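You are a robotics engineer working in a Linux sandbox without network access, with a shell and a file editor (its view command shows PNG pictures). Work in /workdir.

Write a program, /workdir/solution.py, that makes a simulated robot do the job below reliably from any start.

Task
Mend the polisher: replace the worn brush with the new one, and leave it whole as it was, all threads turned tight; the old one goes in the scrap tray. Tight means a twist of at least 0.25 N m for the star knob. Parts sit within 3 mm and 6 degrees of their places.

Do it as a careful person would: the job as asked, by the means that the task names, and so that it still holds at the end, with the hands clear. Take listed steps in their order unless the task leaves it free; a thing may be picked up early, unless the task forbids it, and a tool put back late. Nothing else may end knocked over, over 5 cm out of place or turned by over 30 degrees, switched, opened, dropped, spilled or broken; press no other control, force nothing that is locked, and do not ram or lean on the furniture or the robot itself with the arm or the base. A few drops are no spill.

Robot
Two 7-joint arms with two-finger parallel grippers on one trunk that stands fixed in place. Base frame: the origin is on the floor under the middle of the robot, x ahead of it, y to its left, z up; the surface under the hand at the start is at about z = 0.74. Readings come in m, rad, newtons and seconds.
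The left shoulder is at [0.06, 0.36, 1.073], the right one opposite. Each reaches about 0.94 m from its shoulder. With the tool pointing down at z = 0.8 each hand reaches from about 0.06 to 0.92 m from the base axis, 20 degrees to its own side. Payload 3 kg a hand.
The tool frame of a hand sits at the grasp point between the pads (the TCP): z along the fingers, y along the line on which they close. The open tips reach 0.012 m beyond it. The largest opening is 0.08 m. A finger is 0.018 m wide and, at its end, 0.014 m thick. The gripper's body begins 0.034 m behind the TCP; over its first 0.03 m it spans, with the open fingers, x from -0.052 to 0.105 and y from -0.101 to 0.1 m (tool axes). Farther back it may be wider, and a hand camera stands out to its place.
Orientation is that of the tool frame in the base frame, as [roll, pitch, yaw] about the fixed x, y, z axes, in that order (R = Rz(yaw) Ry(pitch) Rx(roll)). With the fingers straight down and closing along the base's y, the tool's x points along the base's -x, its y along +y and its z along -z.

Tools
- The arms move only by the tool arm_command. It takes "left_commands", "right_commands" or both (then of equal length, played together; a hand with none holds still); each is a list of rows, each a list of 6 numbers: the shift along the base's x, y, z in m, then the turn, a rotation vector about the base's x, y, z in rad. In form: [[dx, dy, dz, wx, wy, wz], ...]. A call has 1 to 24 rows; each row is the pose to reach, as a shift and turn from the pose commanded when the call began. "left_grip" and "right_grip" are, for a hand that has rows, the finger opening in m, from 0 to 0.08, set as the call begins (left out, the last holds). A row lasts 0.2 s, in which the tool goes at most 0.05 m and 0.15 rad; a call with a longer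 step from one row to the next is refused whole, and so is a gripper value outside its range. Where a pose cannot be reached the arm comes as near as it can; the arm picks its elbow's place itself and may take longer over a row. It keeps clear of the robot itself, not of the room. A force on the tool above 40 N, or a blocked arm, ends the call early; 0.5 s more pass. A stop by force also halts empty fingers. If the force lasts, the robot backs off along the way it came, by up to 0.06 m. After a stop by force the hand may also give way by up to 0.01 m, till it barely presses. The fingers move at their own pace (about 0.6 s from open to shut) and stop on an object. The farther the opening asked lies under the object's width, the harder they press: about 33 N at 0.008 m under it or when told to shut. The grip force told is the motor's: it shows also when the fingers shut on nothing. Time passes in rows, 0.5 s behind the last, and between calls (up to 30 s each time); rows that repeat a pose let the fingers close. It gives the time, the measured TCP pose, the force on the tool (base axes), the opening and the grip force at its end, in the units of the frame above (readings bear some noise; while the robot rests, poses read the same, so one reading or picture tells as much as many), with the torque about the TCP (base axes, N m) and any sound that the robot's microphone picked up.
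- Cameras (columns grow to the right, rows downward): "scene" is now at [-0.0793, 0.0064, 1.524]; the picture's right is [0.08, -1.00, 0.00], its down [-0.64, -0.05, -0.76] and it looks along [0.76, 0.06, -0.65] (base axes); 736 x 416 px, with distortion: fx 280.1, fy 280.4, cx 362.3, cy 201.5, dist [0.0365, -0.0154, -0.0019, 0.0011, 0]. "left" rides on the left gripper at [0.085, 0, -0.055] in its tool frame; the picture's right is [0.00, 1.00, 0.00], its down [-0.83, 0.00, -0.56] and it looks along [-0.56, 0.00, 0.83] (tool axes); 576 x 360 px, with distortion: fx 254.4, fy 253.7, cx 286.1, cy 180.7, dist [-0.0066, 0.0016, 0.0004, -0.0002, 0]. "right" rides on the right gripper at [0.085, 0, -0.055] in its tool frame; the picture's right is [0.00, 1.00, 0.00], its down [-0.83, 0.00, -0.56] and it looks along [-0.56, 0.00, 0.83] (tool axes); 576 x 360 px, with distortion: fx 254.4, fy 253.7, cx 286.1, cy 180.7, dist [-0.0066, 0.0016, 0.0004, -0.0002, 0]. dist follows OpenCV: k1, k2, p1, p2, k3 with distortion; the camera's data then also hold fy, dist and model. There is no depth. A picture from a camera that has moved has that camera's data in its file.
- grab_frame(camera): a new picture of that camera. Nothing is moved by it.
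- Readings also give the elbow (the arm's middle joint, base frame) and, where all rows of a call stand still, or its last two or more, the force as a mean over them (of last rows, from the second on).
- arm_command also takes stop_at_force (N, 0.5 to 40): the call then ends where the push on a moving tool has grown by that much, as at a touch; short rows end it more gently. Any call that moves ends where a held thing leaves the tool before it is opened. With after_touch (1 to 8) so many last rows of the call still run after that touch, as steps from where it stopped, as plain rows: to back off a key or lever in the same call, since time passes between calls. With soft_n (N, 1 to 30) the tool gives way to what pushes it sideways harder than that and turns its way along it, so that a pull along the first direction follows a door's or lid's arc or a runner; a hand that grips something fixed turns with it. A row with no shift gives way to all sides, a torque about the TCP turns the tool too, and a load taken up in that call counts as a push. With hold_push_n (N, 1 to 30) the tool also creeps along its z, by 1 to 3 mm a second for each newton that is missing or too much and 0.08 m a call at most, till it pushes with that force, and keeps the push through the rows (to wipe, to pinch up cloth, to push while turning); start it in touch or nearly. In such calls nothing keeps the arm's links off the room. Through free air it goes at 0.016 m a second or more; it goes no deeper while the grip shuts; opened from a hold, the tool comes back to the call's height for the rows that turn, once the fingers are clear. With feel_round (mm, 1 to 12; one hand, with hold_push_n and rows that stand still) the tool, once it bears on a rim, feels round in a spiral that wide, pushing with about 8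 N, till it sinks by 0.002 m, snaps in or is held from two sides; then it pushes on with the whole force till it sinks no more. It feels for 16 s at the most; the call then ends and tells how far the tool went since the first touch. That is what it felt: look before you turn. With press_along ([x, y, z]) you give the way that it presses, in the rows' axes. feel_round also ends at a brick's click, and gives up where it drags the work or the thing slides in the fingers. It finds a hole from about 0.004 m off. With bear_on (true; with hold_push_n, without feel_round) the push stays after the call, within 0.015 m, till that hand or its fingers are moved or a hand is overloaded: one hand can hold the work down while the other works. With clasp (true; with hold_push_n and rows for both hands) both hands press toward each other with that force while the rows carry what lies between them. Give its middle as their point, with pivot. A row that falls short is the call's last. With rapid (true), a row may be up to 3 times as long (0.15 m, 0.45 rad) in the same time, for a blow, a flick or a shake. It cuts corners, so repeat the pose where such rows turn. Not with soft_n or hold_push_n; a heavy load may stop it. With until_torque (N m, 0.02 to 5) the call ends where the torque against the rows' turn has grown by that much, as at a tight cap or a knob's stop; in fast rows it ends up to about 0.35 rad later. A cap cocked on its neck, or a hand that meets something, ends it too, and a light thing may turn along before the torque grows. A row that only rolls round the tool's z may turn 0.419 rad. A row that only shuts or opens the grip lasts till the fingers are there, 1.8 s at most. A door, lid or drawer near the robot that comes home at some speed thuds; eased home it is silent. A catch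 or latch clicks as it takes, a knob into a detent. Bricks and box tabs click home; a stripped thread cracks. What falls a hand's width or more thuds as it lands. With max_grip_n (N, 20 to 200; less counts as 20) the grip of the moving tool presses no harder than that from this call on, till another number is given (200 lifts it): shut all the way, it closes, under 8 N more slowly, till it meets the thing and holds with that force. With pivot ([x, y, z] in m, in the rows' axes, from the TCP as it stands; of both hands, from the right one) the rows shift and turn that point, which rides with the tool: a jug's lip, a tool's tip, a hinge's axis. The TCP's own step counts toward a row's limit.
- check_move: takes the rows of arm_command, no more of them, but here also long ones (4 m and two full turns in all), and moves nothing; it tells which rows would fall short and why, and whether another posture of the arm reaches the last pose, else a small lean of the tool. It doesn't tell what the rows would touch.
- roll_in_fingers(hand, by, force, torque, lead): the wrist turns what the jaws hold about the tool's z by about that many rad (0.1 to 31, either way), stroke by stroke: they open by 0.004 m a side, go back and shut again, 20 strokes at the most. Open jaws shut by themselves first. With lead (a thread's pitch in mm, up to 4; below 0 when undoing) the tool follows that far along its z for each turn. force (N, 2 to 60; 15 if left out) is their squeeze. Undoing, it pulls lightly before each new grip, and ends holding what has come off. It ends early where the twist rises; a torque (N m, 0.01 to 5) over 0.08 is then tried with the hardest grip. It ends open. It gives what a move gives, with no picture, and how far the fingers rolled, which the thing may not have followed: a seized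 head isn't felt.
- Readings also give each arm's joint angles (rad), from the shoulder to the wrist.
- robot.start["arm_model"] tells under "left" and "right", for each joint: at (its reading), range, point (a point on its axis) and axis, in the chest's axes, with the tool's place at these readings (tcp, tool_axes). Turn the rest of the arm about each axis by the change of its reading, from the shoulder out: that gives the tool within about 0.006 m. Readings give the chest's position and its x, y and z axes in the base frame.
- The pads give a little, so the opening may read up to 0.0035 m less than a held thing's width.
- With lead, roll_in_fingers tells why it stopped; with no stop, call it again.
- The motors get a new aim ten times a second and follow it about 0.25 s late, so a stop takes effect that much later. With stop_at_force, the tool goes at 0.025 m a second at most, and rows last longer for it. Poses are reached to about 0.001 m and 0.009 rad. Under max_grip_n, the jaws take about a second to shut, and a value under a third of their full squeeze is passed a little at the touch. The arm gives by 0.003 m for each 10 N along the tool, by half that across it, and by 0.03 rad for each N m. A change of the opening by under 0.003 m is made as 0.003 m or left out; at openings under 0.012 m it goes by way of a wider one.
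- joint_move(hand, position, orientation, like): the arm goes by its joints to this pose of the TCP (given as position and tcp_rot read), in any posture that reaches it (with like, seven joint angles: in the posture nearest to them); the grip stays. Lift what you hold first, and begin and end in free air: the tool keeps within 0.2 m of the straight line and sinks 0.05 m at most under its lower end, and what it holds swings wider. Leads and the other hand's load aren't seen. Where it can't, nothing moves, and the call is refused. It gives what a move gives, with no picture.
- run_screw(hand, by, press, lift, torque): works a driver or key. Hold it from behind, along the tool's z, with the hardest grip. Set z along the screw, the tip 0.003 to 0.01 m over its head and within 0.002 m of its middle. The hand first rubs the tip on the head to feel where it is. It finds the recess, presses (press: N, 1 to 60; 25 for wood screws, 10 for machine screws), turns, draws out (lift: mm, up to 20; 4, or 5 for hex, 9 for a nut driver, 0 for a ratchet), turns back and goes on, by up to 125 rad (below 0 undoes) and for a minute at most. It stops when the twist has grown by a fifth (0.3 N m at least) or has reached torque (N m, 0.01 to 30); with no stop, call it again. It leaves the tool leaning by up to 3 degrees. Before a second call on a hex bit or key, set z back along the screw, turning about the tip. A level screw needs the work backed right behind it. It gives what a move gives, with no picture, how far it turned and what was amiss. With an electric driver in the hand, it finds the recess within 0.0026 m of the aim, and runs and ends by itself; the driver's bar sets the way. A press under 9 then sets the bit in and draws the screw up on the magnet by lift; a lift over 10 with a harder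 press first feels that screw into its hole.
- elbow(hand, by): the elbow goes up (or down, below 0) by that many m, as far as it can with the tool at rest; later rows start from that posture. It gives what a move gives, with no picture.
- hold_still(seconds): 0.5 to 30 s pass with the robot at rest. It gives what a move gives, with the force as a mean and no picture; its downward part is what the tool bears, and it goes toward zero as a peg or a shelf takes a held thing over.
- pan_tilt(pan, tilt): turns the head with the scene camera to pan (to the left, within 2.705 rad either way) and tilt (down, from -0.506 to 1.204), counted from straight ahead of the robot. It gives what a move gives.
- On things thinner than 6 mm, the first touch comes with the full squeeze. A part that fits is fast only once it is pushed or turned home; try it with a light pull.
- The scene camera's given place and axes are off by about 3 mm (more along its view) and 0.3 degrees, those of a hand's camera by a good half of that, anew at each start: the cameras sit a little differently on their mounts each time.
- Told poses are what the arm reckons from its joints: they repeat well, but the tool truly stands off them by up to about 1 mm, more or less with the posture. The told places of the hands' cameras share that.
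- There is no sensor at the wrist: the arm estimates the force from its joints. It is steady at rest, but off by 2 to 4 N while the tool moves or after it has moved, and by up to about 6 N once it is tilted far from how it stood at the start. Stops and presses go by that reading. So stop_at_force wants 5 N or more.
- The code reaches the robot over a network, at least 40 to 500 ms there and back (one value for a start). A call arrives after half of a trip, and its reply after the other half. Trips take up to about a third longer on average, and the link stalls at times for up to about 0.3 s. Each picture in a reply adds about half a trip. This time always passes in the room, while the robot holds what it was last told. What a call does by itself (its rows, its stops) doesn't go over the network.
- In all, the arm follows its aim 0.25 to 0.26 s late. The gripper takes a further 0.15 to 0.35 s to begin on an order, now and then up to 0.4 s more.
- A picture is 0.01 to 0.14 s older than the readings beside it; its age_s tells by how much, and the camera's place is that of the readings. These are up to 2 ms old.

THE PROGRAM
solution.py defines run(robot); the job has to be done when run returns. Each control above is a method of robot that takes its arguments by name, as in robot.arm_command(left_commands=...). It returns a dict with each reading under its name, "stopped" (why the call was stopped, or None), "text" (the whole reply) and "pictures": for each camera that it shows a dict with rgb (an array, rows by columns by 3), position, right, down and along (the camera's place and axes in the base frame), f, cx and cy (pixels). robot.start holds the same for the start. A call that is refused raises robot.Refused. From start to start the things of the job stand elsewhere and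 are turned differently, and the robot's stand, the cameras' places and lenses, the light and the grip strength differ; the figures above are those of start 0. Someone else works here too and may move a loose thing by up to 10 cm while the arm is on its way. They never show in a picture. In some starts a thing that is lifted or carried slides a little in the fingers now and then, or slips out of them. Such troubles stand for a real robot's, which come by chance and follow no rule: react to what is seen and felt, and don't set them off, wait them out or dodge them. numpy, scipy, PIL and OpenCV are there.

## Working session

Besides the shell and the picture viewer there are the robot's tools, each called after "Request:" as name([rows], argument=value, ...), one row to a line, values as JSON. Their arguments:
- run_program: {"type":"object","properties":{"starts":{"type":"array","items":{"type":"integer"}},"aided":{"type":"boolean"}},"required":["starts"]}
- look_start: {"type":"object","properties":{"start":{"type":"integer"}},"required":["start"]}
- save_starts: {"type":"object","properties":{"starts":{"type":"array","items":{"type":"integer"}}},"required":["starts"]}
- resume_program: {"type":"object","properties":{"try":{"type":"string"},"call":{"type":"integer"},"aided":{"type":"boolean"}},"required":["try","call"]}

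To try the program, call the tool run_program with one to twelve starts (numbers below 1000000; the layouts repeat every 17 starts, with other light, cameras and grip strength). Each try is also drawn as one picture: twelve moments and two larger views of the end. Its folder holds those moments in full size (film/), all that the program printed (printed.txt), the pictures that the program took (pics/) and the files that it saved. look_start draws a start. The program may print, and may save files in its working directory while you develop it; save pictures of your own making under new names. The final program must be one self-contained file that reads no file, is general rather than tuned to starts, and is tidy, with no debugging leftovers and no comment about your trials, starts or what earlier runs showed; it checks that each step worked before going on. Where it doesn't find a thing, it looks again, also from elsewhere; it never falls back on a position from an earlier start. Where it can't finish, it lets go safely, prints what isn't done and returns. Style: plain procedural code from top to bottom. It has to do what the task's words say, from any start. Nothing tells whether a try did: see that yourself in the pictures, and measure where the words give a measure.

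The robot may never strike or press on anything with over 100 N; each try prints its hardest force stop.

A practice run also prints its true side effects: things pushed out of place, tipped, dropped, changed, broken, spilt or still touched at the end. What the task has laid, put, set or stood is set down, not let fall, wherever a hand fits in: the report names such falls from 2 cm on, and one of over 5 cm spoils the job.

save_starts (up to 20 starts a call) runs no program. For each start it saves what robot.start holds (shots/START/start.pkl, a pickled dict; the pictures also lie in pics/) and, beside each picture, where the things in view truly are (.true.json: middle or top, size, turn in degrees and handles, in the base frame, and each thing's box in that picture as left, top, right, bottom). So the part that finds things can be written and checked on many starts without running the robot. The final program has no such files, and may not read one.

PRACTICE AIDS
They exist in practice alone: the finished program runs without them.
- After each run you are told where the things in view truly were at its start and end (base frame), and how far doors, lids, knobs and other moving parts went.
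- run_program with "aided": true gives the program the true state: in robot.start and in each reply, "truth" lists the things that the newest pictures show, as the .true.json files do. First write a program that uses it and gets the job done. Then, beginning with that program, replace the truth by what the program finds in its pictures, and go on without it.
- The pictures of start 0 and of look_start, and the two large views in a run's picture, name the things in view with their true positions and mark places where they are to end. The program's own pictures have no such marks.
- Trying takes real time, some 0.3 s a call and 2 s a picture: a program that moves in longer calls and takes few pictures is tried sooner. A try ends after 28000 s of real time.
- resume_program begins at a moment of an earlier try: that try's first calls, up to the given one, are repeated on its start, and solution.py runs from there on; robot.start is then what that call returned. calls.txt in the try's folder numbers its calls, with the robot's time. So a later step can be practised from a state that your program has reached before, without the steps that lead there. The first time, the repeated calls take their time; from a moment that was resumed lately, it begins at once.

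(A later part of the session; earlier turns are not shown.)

```bash
cd /workdir; ls; ls dev runs; cat dev/core.py dev/mot.py
```

```text
dev
pics
runs
shots
solution.py
start0
tmp
dev:
core.py
dbg.py
e1.py
e2.py
e3.py
e4.py
e5.py
e6.py
e7.py
e8.py
kin.py
lib0.py
mot.py
vis.py

runs:
002_start0
003_start0
004_start0
005_start0
006_start0
007_start0
008_start1
008_start12
008_start13
008_start2
008_start3
008_start5
008_start6
008_start7
009_start104
009_start105
009_start108
009_start109
009_start114
009_start117
import cv2
import numpy as np
from scipy.optimize import least_squares
from scipy.spatial.transform import Rotation

TABLE = 0.74
SPINDLE_TOP = TABLE + 0.223
SLANT = 48.0
UP = np.array([0.0, 0.0, 1.0])
SIDE = {"left": 1.0, "right": -1.0}

# The hand as balls in the tool frame: x, y, z, radius.
HAND_BALLS = np.array(
    [[0, y, -0.054, 0.021] for y in (-0.085, -0.055, -0.028, 0, 0.028, 0.055, 0.085)]
    + [[0, y, -0.085, 0.028] for y in (-0.08, -0.04, 0, 0.04, 0.08)]
    + [[-0.038, 0, -0.062, 0.025], [0.09, 0, -0.065, 0.022], [0, 0, -0.14, 0.06], [0, 0, -0.2, 0.06],
       [0, 0, -0.26, 0.055]])

FINGER_BALLS = np.array([[0, y, z, 0.013] for y in (-0.047, -0.023, 0.023, 0.047) for z in (0, -0.022)])

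now = {}


class Failed(Exception):
    """A step that did not work."""


def note(reply):
    now.update({key: value for key, value in reply.items() if key != "pictures"})
    return reply


def tool_pose(hand):
    return np.array(now[hand + "_position"]), Rotation.from_euler("xyz", now[hand + "_tcp_rot"]).as_matrix()


def joints(hand):
    return np.array(now[hand + "_joint angles"])


def at(xy, z):
    return np.array([xy[0], xy[1], z])


def attitude(heading, slant=0.0):
    """Fingers leaning by slant toward heading (degrees), the camera on the side they lean to."""
    return Rotation.from_euler("xyz", [180, -slant, heading], degrees=True).as_matrix()


def arm_frames(hand, q):
    model = now["arm_model"][hand]
    turn = np.tile(np.array(now["chest axes"]).T, (len(q), 1, 1))
    shift = np.tile(now["chest position"], (len(q), 1))
    points, axes = [], []
    for i, (point, axis) in enumerate(zip(np.array(model["point"]), np.array(model["axis"]))):
        points.append(turn @ point + shift)
        axes.append(turn @ axis)
        step = Rotation.from_rotvec(np.outer(q[:, i] - model["at"][i], axis / np.linalg.norm(axis))).as_matrix()
        turn = turn @ step
        shift = points[-1] - turn @ point
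    return (turn @ np.array(model["tcp"]) + shift, turn @ np.array(model["tool_axes"]).T,
            np.stack(points, 1), np.stack(axes, 1))


def solve_joints(hand, position, turns, q, rounds=40):
    low, high = np.array(now["arm_model"][hand]["range"]).T
    low[3] = 0.48
    for _ in range(rounds):
        tcp, turn, points, axes = arm_frames(hand, q)
        miss = np.hstack([position - tcp, 0.3 * Rotation.from_matrix(turns @ turn.transpose(0, 2, 1)).as_rotvec()])
        jac = np.concatenate([np.cross(axes, tcp[:, None] - points), 0.3 * axes], 2)
        step = (jac @ np.linalg.solve(jac.transpose(0, 2, 1) @ jac + 2e-4 * np.eye(6), miss[..., None]))[..., 0]
        step /= np.maximum(1, np.abs(step).max(1, keepdims=True) / 0.3)
        q = np.clip(q + step, low + 0.02, high - 0.02)
    return q, np.linalg.norm(miss, axis=1)


def clearance(hand, q, posts, reach=None):
    """Least gap between the arm and upright posts (x, y, radius, top), for each posture.

    With reach, the fingers count too, and a ball of that radius between them."""
    tcp, turn, points, _ = arm_frames(hand, q)
    shape = HAND_BALLS if reach is None else np.vstack([HAND_BALLS, FINGER_BALLS, [0, 0, 0, reach]])
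    forearm = [points[:, 4] + share * (points[:, 3] - points[:, 4]) for share in (0, 0.25, 0.5, 0.75, 1)]
    balls = np.concatenate([tcp[:, None] + shape[:, :3] @ turn.transpose(0, 2, 1), np.stack(forearm, 1)], 1)
    radii = np.r_[shape[:, 3], 0.1, 0.1, 0.08, 0.07, 0.08]
    aside = np.linalg.norm(balls[:, :, None, :2] - posts[:, :2], axis=3) - posts[:, 2]
    above = balls[:, :, None, 2] - posts[:, 3]
    gaps = np.hypot(np.maximum(aside, 0), np.maximum(above, 0)) - radii[:, None]
    return gaps.min((1, 2))


def strain(hand, q):
    """How awkward a posture is: near a joint's end, stretched, with a straight wrist or a swung elbow."""
    low, high = np.array(now["arm_model"][hand]["range"]).T
    margin = np.minimum(q - low, high - q)
    _, _, points, _ = arm_frames(hand, q)
    inward = 0.24 - SIDE[hand] * points[:, 3, 1]
    return (30 * (np.maximum(0.4 - margin, 0) ** 2).sum(1) + 8 * np.maximum(0.95 - q[:, 3], 0) ** 2
            + 2.5 * np.maximum(0.5 - q[:, 5], 0) + 0.5 * q[:, 2] ** 2 + 6 * np.maximum(inward, 0))


def approaches(hand, xy, heights, slant, posts, headings=None):
    """Ways to work straight down through the heights at xy: costs, headings and the postures at the top."""
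    outward = np.array(xy) - arm_frames(hand, joints(hand)[None])[2][0, 0, :2]
    bearing = np.arctan2(outward[1], outward[0])
    if headings is None:
        headings = np.degrees(bearing) + (np.arange(-105, 106, 15) if slant else np.arange(0, 360, 30))
    wrists = [(q5, q7) for q5 in ((-1.7, 0, 1.7) if slant else (0,)) for q7 in (-2.9, -1.0, 1.0)]
    seeds = np.array([[-SIDE[hand] * bearing - q3, 0.7, q3, 1.7, q5, 0.7, q7]
                      for q3 in (-0.4, 0, 0.4) for q5, q7 in wrists])
    heading = np.repeat(headings, len(seeds))
    q = np.tile(seeds, (len(headings), 1))
    turns = np.array([attitude(h, slant) for h in heading])
    cost, top = np.zeros(len(q)), None
    for z in heights:
        q, miss = solve_joints(hand, at(xy, z), turns, q, 40 if top is None else 15)
        top = q if top is None else top
        gap = clearance(hand, q, posts)
        cost = np.maximum(cost, strain(hand, q) + 100 * np.maximum(0.03 - gap, 0)
                          + np.where((miss > 0.002) | (gap < 0.002), np.inf, 0))
    good = np.isfinite(cost)
    return cost[good], heading[good], top[good]


def look(robot, camera):
    return note(robot.grab_frame(camera=camera))["pictures"][camera]


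def glide(robot, hand, position, turn=None, grip=None, step=0.04, **options):
    """A straight move. Tells why it stopped early, which only the options may cause."""
    start, was = tool_pose(hand)
    twist = np.zeros(3) if turn is None else Rotation.from_matrix(turn @ was.T).as_rotvec()
    shift = np.asarray(position) - start
    count = int(np.clip(np.ceil(max(np.linalg.norm(shift) / step, np.linalg.norm(twist) / 0.13)), 1, 23))
    rows = [(np.r_[shift, twist] * (i + 1) / count).tolist() for i in range(count)]
    if grip is not None:
        options[hand + "_grip"] = grip
    reply = note(robot.arm_command(**{hand + "_commands": rows + rows[-1:]}, **options))
    if reply["stopped"] and "as was asked" not in reply["stopped"]:
        raise Failed(reply["stopped"])
    if "out of reach" in reply["text"] and np.linalg.norm(tool_pose(hand)[0] - position) > 0.004:
        raise Failed(f"the {hand} hand fell short")
    return reply["stopped"]


def set_grip(robot, hand, opening):
    note(robot.arm_command(**{hand + "_commands": [[0.0] * 6], hand + "_grip": opening}))
    return now[hand + "_opening"]


def swing(robot, hand, position, turn, q, posts, reach=0.012):
    """A move by the joints into the posture q, arching over whatever stands in the way."""
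    start = joints(hand)
    for arch in (0.0, 0.15, 0.3, 0.45, 0.6):
        middle = (start + q) / 2 - arch * np.eye(7)[1]
        path = np.vstack([np.linspace(start, middle, 25), np.linspace(middle, q, 25)])
        gaps = clearance(hand, path, posts, reach)
        if (gaps > np.minimum(np.linspace(gaps[0], gaps[-1], 50), 0.035) - 0.006).all():
            break
    else:
        raise Failed(f"no clear way for the {hand} hand")
    stops = [(position, turn, q)]
    if arch:
        tcp, axes, _, _ = arm_frames(hand, middle[None])
        stops.insert(0, (tcp[0], axes[0], middle))
    for point, axes, posture in stops:
        reply = note(robot.joint_move(hand=hand, position=np.asarray(point).tolist(), like=posture.tolist(),
                                      orientation=Rotation.from_matrix(axes).as_euler("xyz").tolist()))
        if reply["stopped"]:
            raise Failed(reply["stopped"])


def rest(robot, hand, posts):
    position, turn = np.array([0.42, 0.42 * SIDE[hand], 1.17]), attitude(180)
    q, _ = solve_joints(hand, position, turn[None], np.array([[0, -0.4, 0, 2.3, 0, 1.2, 0.0]]))
    swing(robot, hand, position, turn, q[0], posts)
```

```bash
cd /workdir; cat dev/vis.py dev/dbg.py dev/e8.py
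```

```text
def lens(pic):
    return np.array([[pic["f"], 0, pic["cx"]], [0, pic.get("fy", pic["f"]), pic["cy"]], [0, 0, 1]]), np.array(
        pic.get("dist", np.zeros(5)), float)


def camera_axes(pic):
    return np.array([pic["right"], pic["down"], pic["along"]])


def project(pic, points):
    local = (np.asarray(points) - pic["position"]) @ camera_axes(pic).T
    matrix, (k1, k2, p1, p2, k3) = lens(pic)
    x, y = np.moveaxis(np.clip(local[..., :2] / np.maximum(local[..., 2:], 1e-3), -1.8, 1.8), -1, 0)
    r2 = np.minimum(x * x + y * y, 2.5)
    gain = 1 + r2 * (k1 + r2 * (k2 + r2 * k3))
    u = x * gain + 2 * p1 * x * y + p2 * (r2 + 2 * x * x)
    v = y * gain + p1 * (r2 + 2 * y * y) + 2 * p2 * x * y
    return np.stack([matrix[0, 0] * u + matrix[0, 2], matrix[1, 1] * v + matrix[1, 2]], -1)


def on_level(pic, pixels, z):
    """Where the rays through these pixels meet the level z."""
    flat = cv2.undistortPoints(np.array(pixels, float).reshape(-1, 1, 2), *lens(pic))[:, 0]
    rays = np.c_[flat, np.ones(len(flat))] @ camera_axes(pic)
    return pic["position"] + rays * ((z - pic["position"][2]) / np.minimum(rays[:, 2:], -1e-3))


def sample(image, pixels, outside=0.0):
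    pixels = np.asarray(pixels, np.float32)
    rows = pixels.reshape(-1, pixels.shape[-2], 2)
    values = cv2.remap(np.asarray(image, np.float32), rows, None, cv2.INTER_LINEAR, borderValue=(outside,) * 4)
    return values.reshape(pixels.shape[:-1] + image.shape[2:])


def tints(pic):
    """Log redness, blueness and brightness of each pixel, counted from those of the green table."""
    logs = np.log(cv2.GaussianBlur(pic["rgb"].astype(np.float32), (0, 0), 0.7) + 6)
    values = np.dstack([logs[..., 0] - logs[..., 1], logs[..., 2] - logs[..., 1], logs[..., 1]])
    green = (values[..., 0] < -0.1) & (values[..., 0] + values[..., 1] < -0.35) & (values[..., 2] > 3.6)
    if green.sum() < 500:
        raise Failed("the table is not in view")
    return values - np.median(values[green], axis=0)


def table_pixels(tint):
    return (tint[..., 0] < 0.11) & (np.hypot(tint[..., 0], tint[..., 1]) < 0.2)


def outline(pic, xy, profile):
    """The picture's mask of an upright round thing, given as (radius, height) pairs."""
    angles = np.linspace(0, 2 * np.pi, 24, endpoint=False)
    rings = [project(pic, np.c_[xy[0] + r * np.cos(angles), xy[1] + r * np.sin(angles), np.full(24, z)])
             for r, z in profile]
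    mask = np.zeros(pic["rgb"].shape[:2], np.uint8)
    for pair in zip(rings, rings[1:]):
        cv2.fillConvexPoly(mask, cv2.convexHull(np.round(np.vstack(pair)).astype(np.int32)), 1)
    return mask > 0


def survey_room(pic, known):
    """Posts for whatever else stands on or round the table, and the places where the table is bare."""
    bare = cv2.morphologyEx(table_pixels(tints(pic)).astype(np.uint8), cv2.MORPH_OPEN, np.ones((3, 3)))
    _, labels, stats, _ = cv2.connectedComponentsWithStats(bare)
    bare = labels == 1 + stats[1:, cv2.CC_STAT_AREA].argmax()
    board = cv2.fillConvexPoly(np.zeros(bare.shape, np.uint8), cv2.convexHull(cv2.findNonZero(np.uint8(bare))), 1)
    for x, y, radius, top in known:
        bare |= outline(pic, (x, y), [(radius + 0.022, TABLE - 0.005), (radius + 0.022, top + 0.01)])
    others = cv2.morphologyEx(board * ~bare, cv2.MORPH_OPEN, np.ones((5, 5)))
    for contour in cv2.findContours(others, cv2.RETR_EXTERNAL, cv2.CHAIN_APPROX_SIMPLE)[0]:
        bare = cv2.fillConvexPoly(np.uint8(bare), cv2.convexHull(contour), 0)
    cells = np.mgrid[0.2:1.25:0.02, -0.95:0.96:0.02].reshape(2, -1).T
    levels = np.arange(0, 0.31, 0.03)
    columns = np.concatenate([np.repeat(cells[:, None], len(levels), 1),
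                              np.tile(TABLE + levels[:, None], (len(cells), 1, 1))], 2)
    hidden = sample(bare, project(pic, columns)) < 0.5
    height = np.cumprod(hidden, 1).sum(1).reshape(53, -1)
    rim = (height > 0) & (height > cv2.erode(height.astype(np.uint8), np.ones((3, 3))))
    rim = rim.ravel() & (cells[:, 0] > 0.5)
    posts = np.c_[cells[rim], np.full(rim.sum(), 0.012), TABLE + 0.03 * height.ravel()[rim]]
    room = 0.02 * cv2.distanceTransform(np.pad(height == 0, 1).astype(np.uint8), cv2.DIST_L2, 5)[1:-1, 1:-1]
    return posts, cells[room.ravel() > 0.14]


import pickle
_look = look
_count = [0]
def look(robot, camera, tag=''):
    pic = _look(robot, camera)
    _count[0] += 1
    name = f'{_count[0]:03d}_{camera}_{tag}'
    pickle.dump({'pic': pic, 'now': {k: v for k, v in now.items() if k != 'arm_model'}}, open(name + '.pkl', 'wb'))
    cv2.imwrite(name + '.png', pic['rgb'][:, :, ::-1])
    return pic
def log(*a):
    with open('log.txt', 'a') as f: print(*a, file=f)
def truth(): return {t['name']: t for t in now.get('truth', [])}
def say(tag, h, name=None):
    extra = [l[:90] for l in now['text'].split('\n') if not l.startswith(('left_', 'right_', 'chest', 'head', 't:', 'left joints', 'right joints', 'taken'))]
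    t = truth().get(name)
    rel = '' if t is None else '%s rel %s tilt %s yaw %s' % (t['centre'], np.round((np.array(t['centre']) - now[h + '_position']) * 1000).astype(int).tolist(), t['tilt'], t['yaw'])
    log(tag, 't', now['t'], now[h + '_position'], 'F', now[h + '_force'], 'Mz', now[h + '_moment'][2], 'op', now[h + '_opening'], now[h + '_grasp_force'], rel, extra or '')


PITCH = 0.0015
PARTS = {
    "star knob": dict(height=0.023, radius=0.022, width=0.040, hold=0.0185, slant=0, seat=TABLE + 0.210),
    "brass collar": dict(height=0.018, radius=0.014, width=0.027, hold=0.0155, slant=0, seat=TABLE + 0.192),
    "wool buff": dict(height=0.046, radius=0.044, width=0.030, hold=0.043, slant=SLANT, seat=TABLE + 0.146),
    "worn brush": dict(height=0.046, radius=0.044, width=0.030, hold=0.043, slant=SLANT, seat=TABLE + 0.100),
    "new brush": dict(height=0.046, radius=0.044, width=0.030, hold=0.043, slant=SLANT, seat=TABLE + 0.100),
}
W = {}
def posts_now(skip=None, stack=True):
    c, t = W['c'], W['t']
    P = [[*c, 0.058, 0.84], [*c, 0.103, 0.757]]
    if skip != 'tray': P.append([*t, 0.1, 0.77])
    if stack:
        P += [[*c, 0.008, SPINDLE_TOP]] + [[*c, PARTS[n]['radius'], PARTS[n]['seat'] + PARTS[n]['height']] for n in W['stack']]
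    P += [[*xy, PARTS[n]['radius'], TABLE + PARTS[n]['height']] for n, xy in W['lying'].items() if n != skip]
    return np.vstack([W['room'], P])
def top_of(n): return SPINDLE_TOP + PARTS[n]['hold'] + 0.015
def site(h, n, xy=None, skip=None):
    p = PARTS[n]
    if xy is None: return approaches(h, W['c'], [top_of(n), p['seat'] + p['hold']], p['slant'], posts_now(n, False))
    return approaches(h, xy, [0.98, 0.88, TABLE + p['hold']], p['slant'], posts_now(skip or n))
def pair(hands, n, xy, skip=None):
    best = (np.inf,)
    for h in hands:
        a, b = site(h, n), site(h, n, xy, skip)
        if len(a[0]) == 0 or len(b[0]) == 0: continue
        C = a[0][:, None] + b[0][None] + 0.8 * np.linalg.norm(a[2][:, None] - b[2][None], axis=2)
        C = C + 0.1 * np.linalg.norm(a[2] - joints(h), axis=1)[:, None]
        i, j = np.unravel_index(C.argmin(), C.shape)
        if C[i, j] < best[0]: best = (C[i, j], h, attitude(a[1][i], PARTS[n]['slant']), a[2][i], attitude(b[1][j], PARTS[n]['slant']), b[2][j])
    log('plan', n, best[:2], np.round(best[3], 1), np.round(best[5], 1))
    h = best[1]
    if W.get('active') not in (None, h): rest(robot_, W['active'], posts_now())
    W['active'] = h
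    return best[1:]
def park_spot(h):
    free = W['free']; P = posts_now()[len(W['room']):]
    gap = (np.linalg.norm(free[:, None] - P[:, :2], axis=2) - P[:, 2]).min(1)
    r = np.linalg.norm(free - [0.06, 0.36 * SIDE[h]], axis=1)
    cost = np.linalg.norm(free - W['c'], axis=1) + 3 * np.maximum(0.5 - r, 0) + 3 * np.maximum(r - 0.65, 0) + 10 * np.maximum(0.11 - gap, 0) + 3 * np.maximum(free[:, 0] - W['c'][0] + 0.05, 0)
    return free[cost.argmin()]
def roll(robot, h, ang, lead=0.0, grip=None, **kw):
    n = int(np.ceil(abs(ang) / 0.41))
    rows = [[0.0] * 6] * (4 if grip else 0) + [[0, 0, -lead * ang / 6.283 * (i + 1) / n, 0, 0, -ang * (i + 1) / n] for i in range(n)]
    if grip: kw[h + '_grip'] = grip
    return note(robot.arm_command(**{h + '_commands': rows}, **kw))
def room_to_roll(h, sign):
    return (1.6 - joints(h)[6]) if -SIDE[h] * sign > 0 else (joints(h)[6] + 3.1)
def tpos(n): return np.array(truth()[n]['centre'][:2])
def set_down(robot, h, n, xy, turn, q, floor=TABLE):
    p = PARTS[n]
    swing(robot, h, at(xy, 0.98), turn, q, posts_now(), p['hold'] + 0.01); say('carried', h, n)
    glide(robot, h, at(xy, floor + p['hold'] + 0.01), turn); look(robot, h, 'low'); say('low', h, n)
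    glide(robot, h, at(xy, floor + p['hold'] - 0.008), step=0.003, stop_at_force=5); say('touch', h, n)
    set_grip(robot, h, 0.06); glide(robot, h, at(xy, 0.98)); say('laid', h, n)
def take_off(robot, h, n, turn, q):
    p = PARTS[n]; c = W['c']
    swing(robot, h, at(c, top_of(n)), turn, q, posts_now()); look(robot, h, 'above_' + n[-4:]); say('above', h, n)
    glide(robot, h, at(c, p['seat'] + p['hold']), turn, step=0.02, grip=0.06); set_grip(robot, h, 0); look(robot, h, 'gripped_' + n[-4:]); say('gripped', h, n)
    glide(robot, h, at(c, top_of(n)), step=0.012); look(robot, h, 'off_' + n[-4:]); say('off', h, n); W['stack'].remove(n)
def pick(robot, h, n, turn, q):
    p = PARTS[n]; xy = W['lying'][n]
    swing(robot, h, at(xy, 0.98), turn, q, posts_now()); look(robot, h, 'high_' + n[-4:]); say('high', h, n)
    for k in range(3):
        xy = tpos(n); glide(robot, h, at(xy, TABLE + p['height'] + 0.04), turn, grip=0.06); look(robot, h, 'near_' + n[-4:]); say('near', h, n)
        if np.linalg.norm(tpos(n) - xy) < 0.002: break
    glide(robot, h, at(xy, TABLE + p['hold']), turn, step=0.02); set_grip(robot, h, 0); look(robot, h, 'picked_' + n[-4:]); say('picked', h, n)
    del W['lying'][n]; glide(robot, h, at(xy, 0.98), turn); say('lifted', h, n)
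def put_on(robot, h, n, turn, q):
    p = PARTS[n]; c = W['c']
    swing(robot, h, at(c, top_of(n)), turn, q, posts_now(), p['hold'] + 0.005); look(robot, h, 'brought_' + n[-4:]); say('brought', h, n)
    if now[h + '_opening'] < 0.01: raise Failed('lost ' + n)
    rng = np.random.default_rng(int(c[0] * 1000) + len(n)); a = rng.uniform(0, 6.28)
    for off in (rng.choice([0.0015, 0.002, 0.0025, 0.003]), 0):
        aim = tool_pose(h)[0][:2] + c - tpos(n) + off * np.array([np.cos(a), np.sin(a)])
        glide(robot, h, at(aim, SPINDLE_TOP + p['hold'] + 0.004), turn); say('aim off %.1f %s' % (off * 1000, (tpos(n) - c).round(3)), h, n)
        s = glide(robot, h, at(aim, SPINDLE_TOP + p['hold'] - 0.012), step=0.003, stop_at_force=8); say('enter depth %.1f' % (1000 * (SPINDLE_TOP + p['hold'] - tool_pose(h)[0][2])), h, n)
        if tool_pose(h)[0][2] < SPINDLE_TOP + p['hold'] - 0.003: break
        glide(robot, h, at(aim, SPINDLE_TOP + p['hold'] + 0.004))
    aim = aim - off * np.array([np.cos(a), np.sin(a)])
    if n == 'star knob':
        glide(robot, h, at(aim, tool_pose(h)[0][2])); return
    glide(robot, h, at(aim, tool_pose(h)[0][2] - 0.002))
    glide(robot, h, at(aim, p['seat'] + p['hold'] - 0.006), step=0.005, stop_at_force=10); say('seat', h, n)
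    set_grip(robot, h, 0.06); glide(robot, h, at(aim, top_of(n)), step=0.02); look(robot, h, 'on_' + n[-4:]); say('on', h, n); W['stack'].append(n)
def job(robot):
    global robot_; robot_ = robot
    note(robot.start); T = truth(); K = 'star knob'
    c = W['c'] = tpos('upright shoe polisher'); t = W['t'] = np.array(T['shine scrap']['top'][:2])
    for h in SIDE: rest(robot, h, np.array([[*c, 0.06, 0.975]]))
    pic = look(robot, 'scene', 'survey'); W['lying'] = {'new brush': tpos('new brush')}; W['stack'] = ['worn brush', 'wool buff', 'brass collar', K]
    W['room'] = np.zeros((0, 4)); W['room'], W['free'] = survey_room(pic, posts_now())
    A = 'left' if c[1] > 0 else 'right'
    spot = park_spot(A); h, t1, q1, t2, q2 = pair([A], K, spot)
    swing(robot, h, at(c, top_of(K)), t1, q1, posts_now()); look(robot, h, 'knob1'); say('knob', h, K)
    roll(robot, h, room_to_roll(h, 1), grip=0.06); look(robot, h, 'knob2'); say('knob', h, K)
    glide(robot, h, at(c, PARTS[K]['seat'] + PARTS[K]['hold']), step=0.02)
    total = 0
    for k in range(14):
        set_grip(robot, h, 0); say('grip', h, K); ang = room_to_roll(h, -1); total += ang
        roll(robot, h, -ang, PITCH); say('undo %.1f q %s' % (total, joints(h).round(2)), h, K)
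        if total > 34:
            p = tool_pose(h)[0]; s = glide(robot, h, p + 0.008 * UP, step=0.004, stop_at_force=8); say('pull', h, K)
            if not s: break
            glide(robot, h, p)
        roll(robot, h, room_to_roll(h, 1), grip=0.06)
    glide(robot, h, at(c, top_of(K)), step=0.012); look(robot, h, 'off_knob'); say('off', h, K); W['stack'].remove(K)
    set_down(robot, h, K, spot, t2, q2); W['lying'][K] = spot
    for n in ('brass collar', 'wool buff'):
        spot = park_spot(A); h, t1, q1, t2, q2 = pair([A], n, spot)
        take_off(robot, h, n, t1, q1); set_down(robot, h, n, spot, t2, q2); W['lying'][n] = spot
    n = 'worn brush'; t = t - 0.012 * (t - [0.06, -0.36]) / np.linalg.norm(t - [0.06, -0.36])
    h, t1, q1, t2, q2 = pair(SIDE, n, t, 'tray'); take_off(robot, h, n, t1, q1); set_down(robot, h, n, t, t2, q2, TABLE + 0.004); look(robot, h, 'tray')
    for n in ('new brush', 'wool buff', 'brass collar', K):
        h, t1, q1, t2, q2 = pair(SIDE if n == 'new brush' else [A], n, W['lying'][n])
        if n == 'new brush':
            look(robot, 'scene', 'mid'); swing(robot, h, at(c, top_of(n)), t1, q1, posts_now()); look(robot, h, 'bare')
        pick(robot, h, n, t2, q2); put_on(robot, h, n, t1, q1)
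    total = 0
    while total < 30:
        ang = min(room_to_roll(h, 1), 30.1 - total); total += ang
        if ang > 0.1: r = roll(robot, h, ang, PITCH, until_torque=0.6); say('turn %.1f' % total, h, K)
        if total >= 30 or now['stopped']: break
        roll(robot, h, -room_to_roll(h, -1), grip=0.06); set_grip(robot, h, 0); say('grip', h, K)
    for k in range(3):
        note(robot.roll_in_fingers(hand=h, by=15, lead=1.5, torque=0.4)); say('tighten', h, K)
        if now['stopped']: break
    glide(robot, h, at(c, top_of(K)), step=0.02); look(robot, h, 'done'); say('done', h, K)
    W['stack'].append(K); rest(robot, h, posts_now()); look(robot, 'scene', 'end')
def run(robot):
    try: job(robot)
    except Exception as e:
        import traceback; log(traceback.format_exc()); print('FAILED', repr(e)[:200])
```

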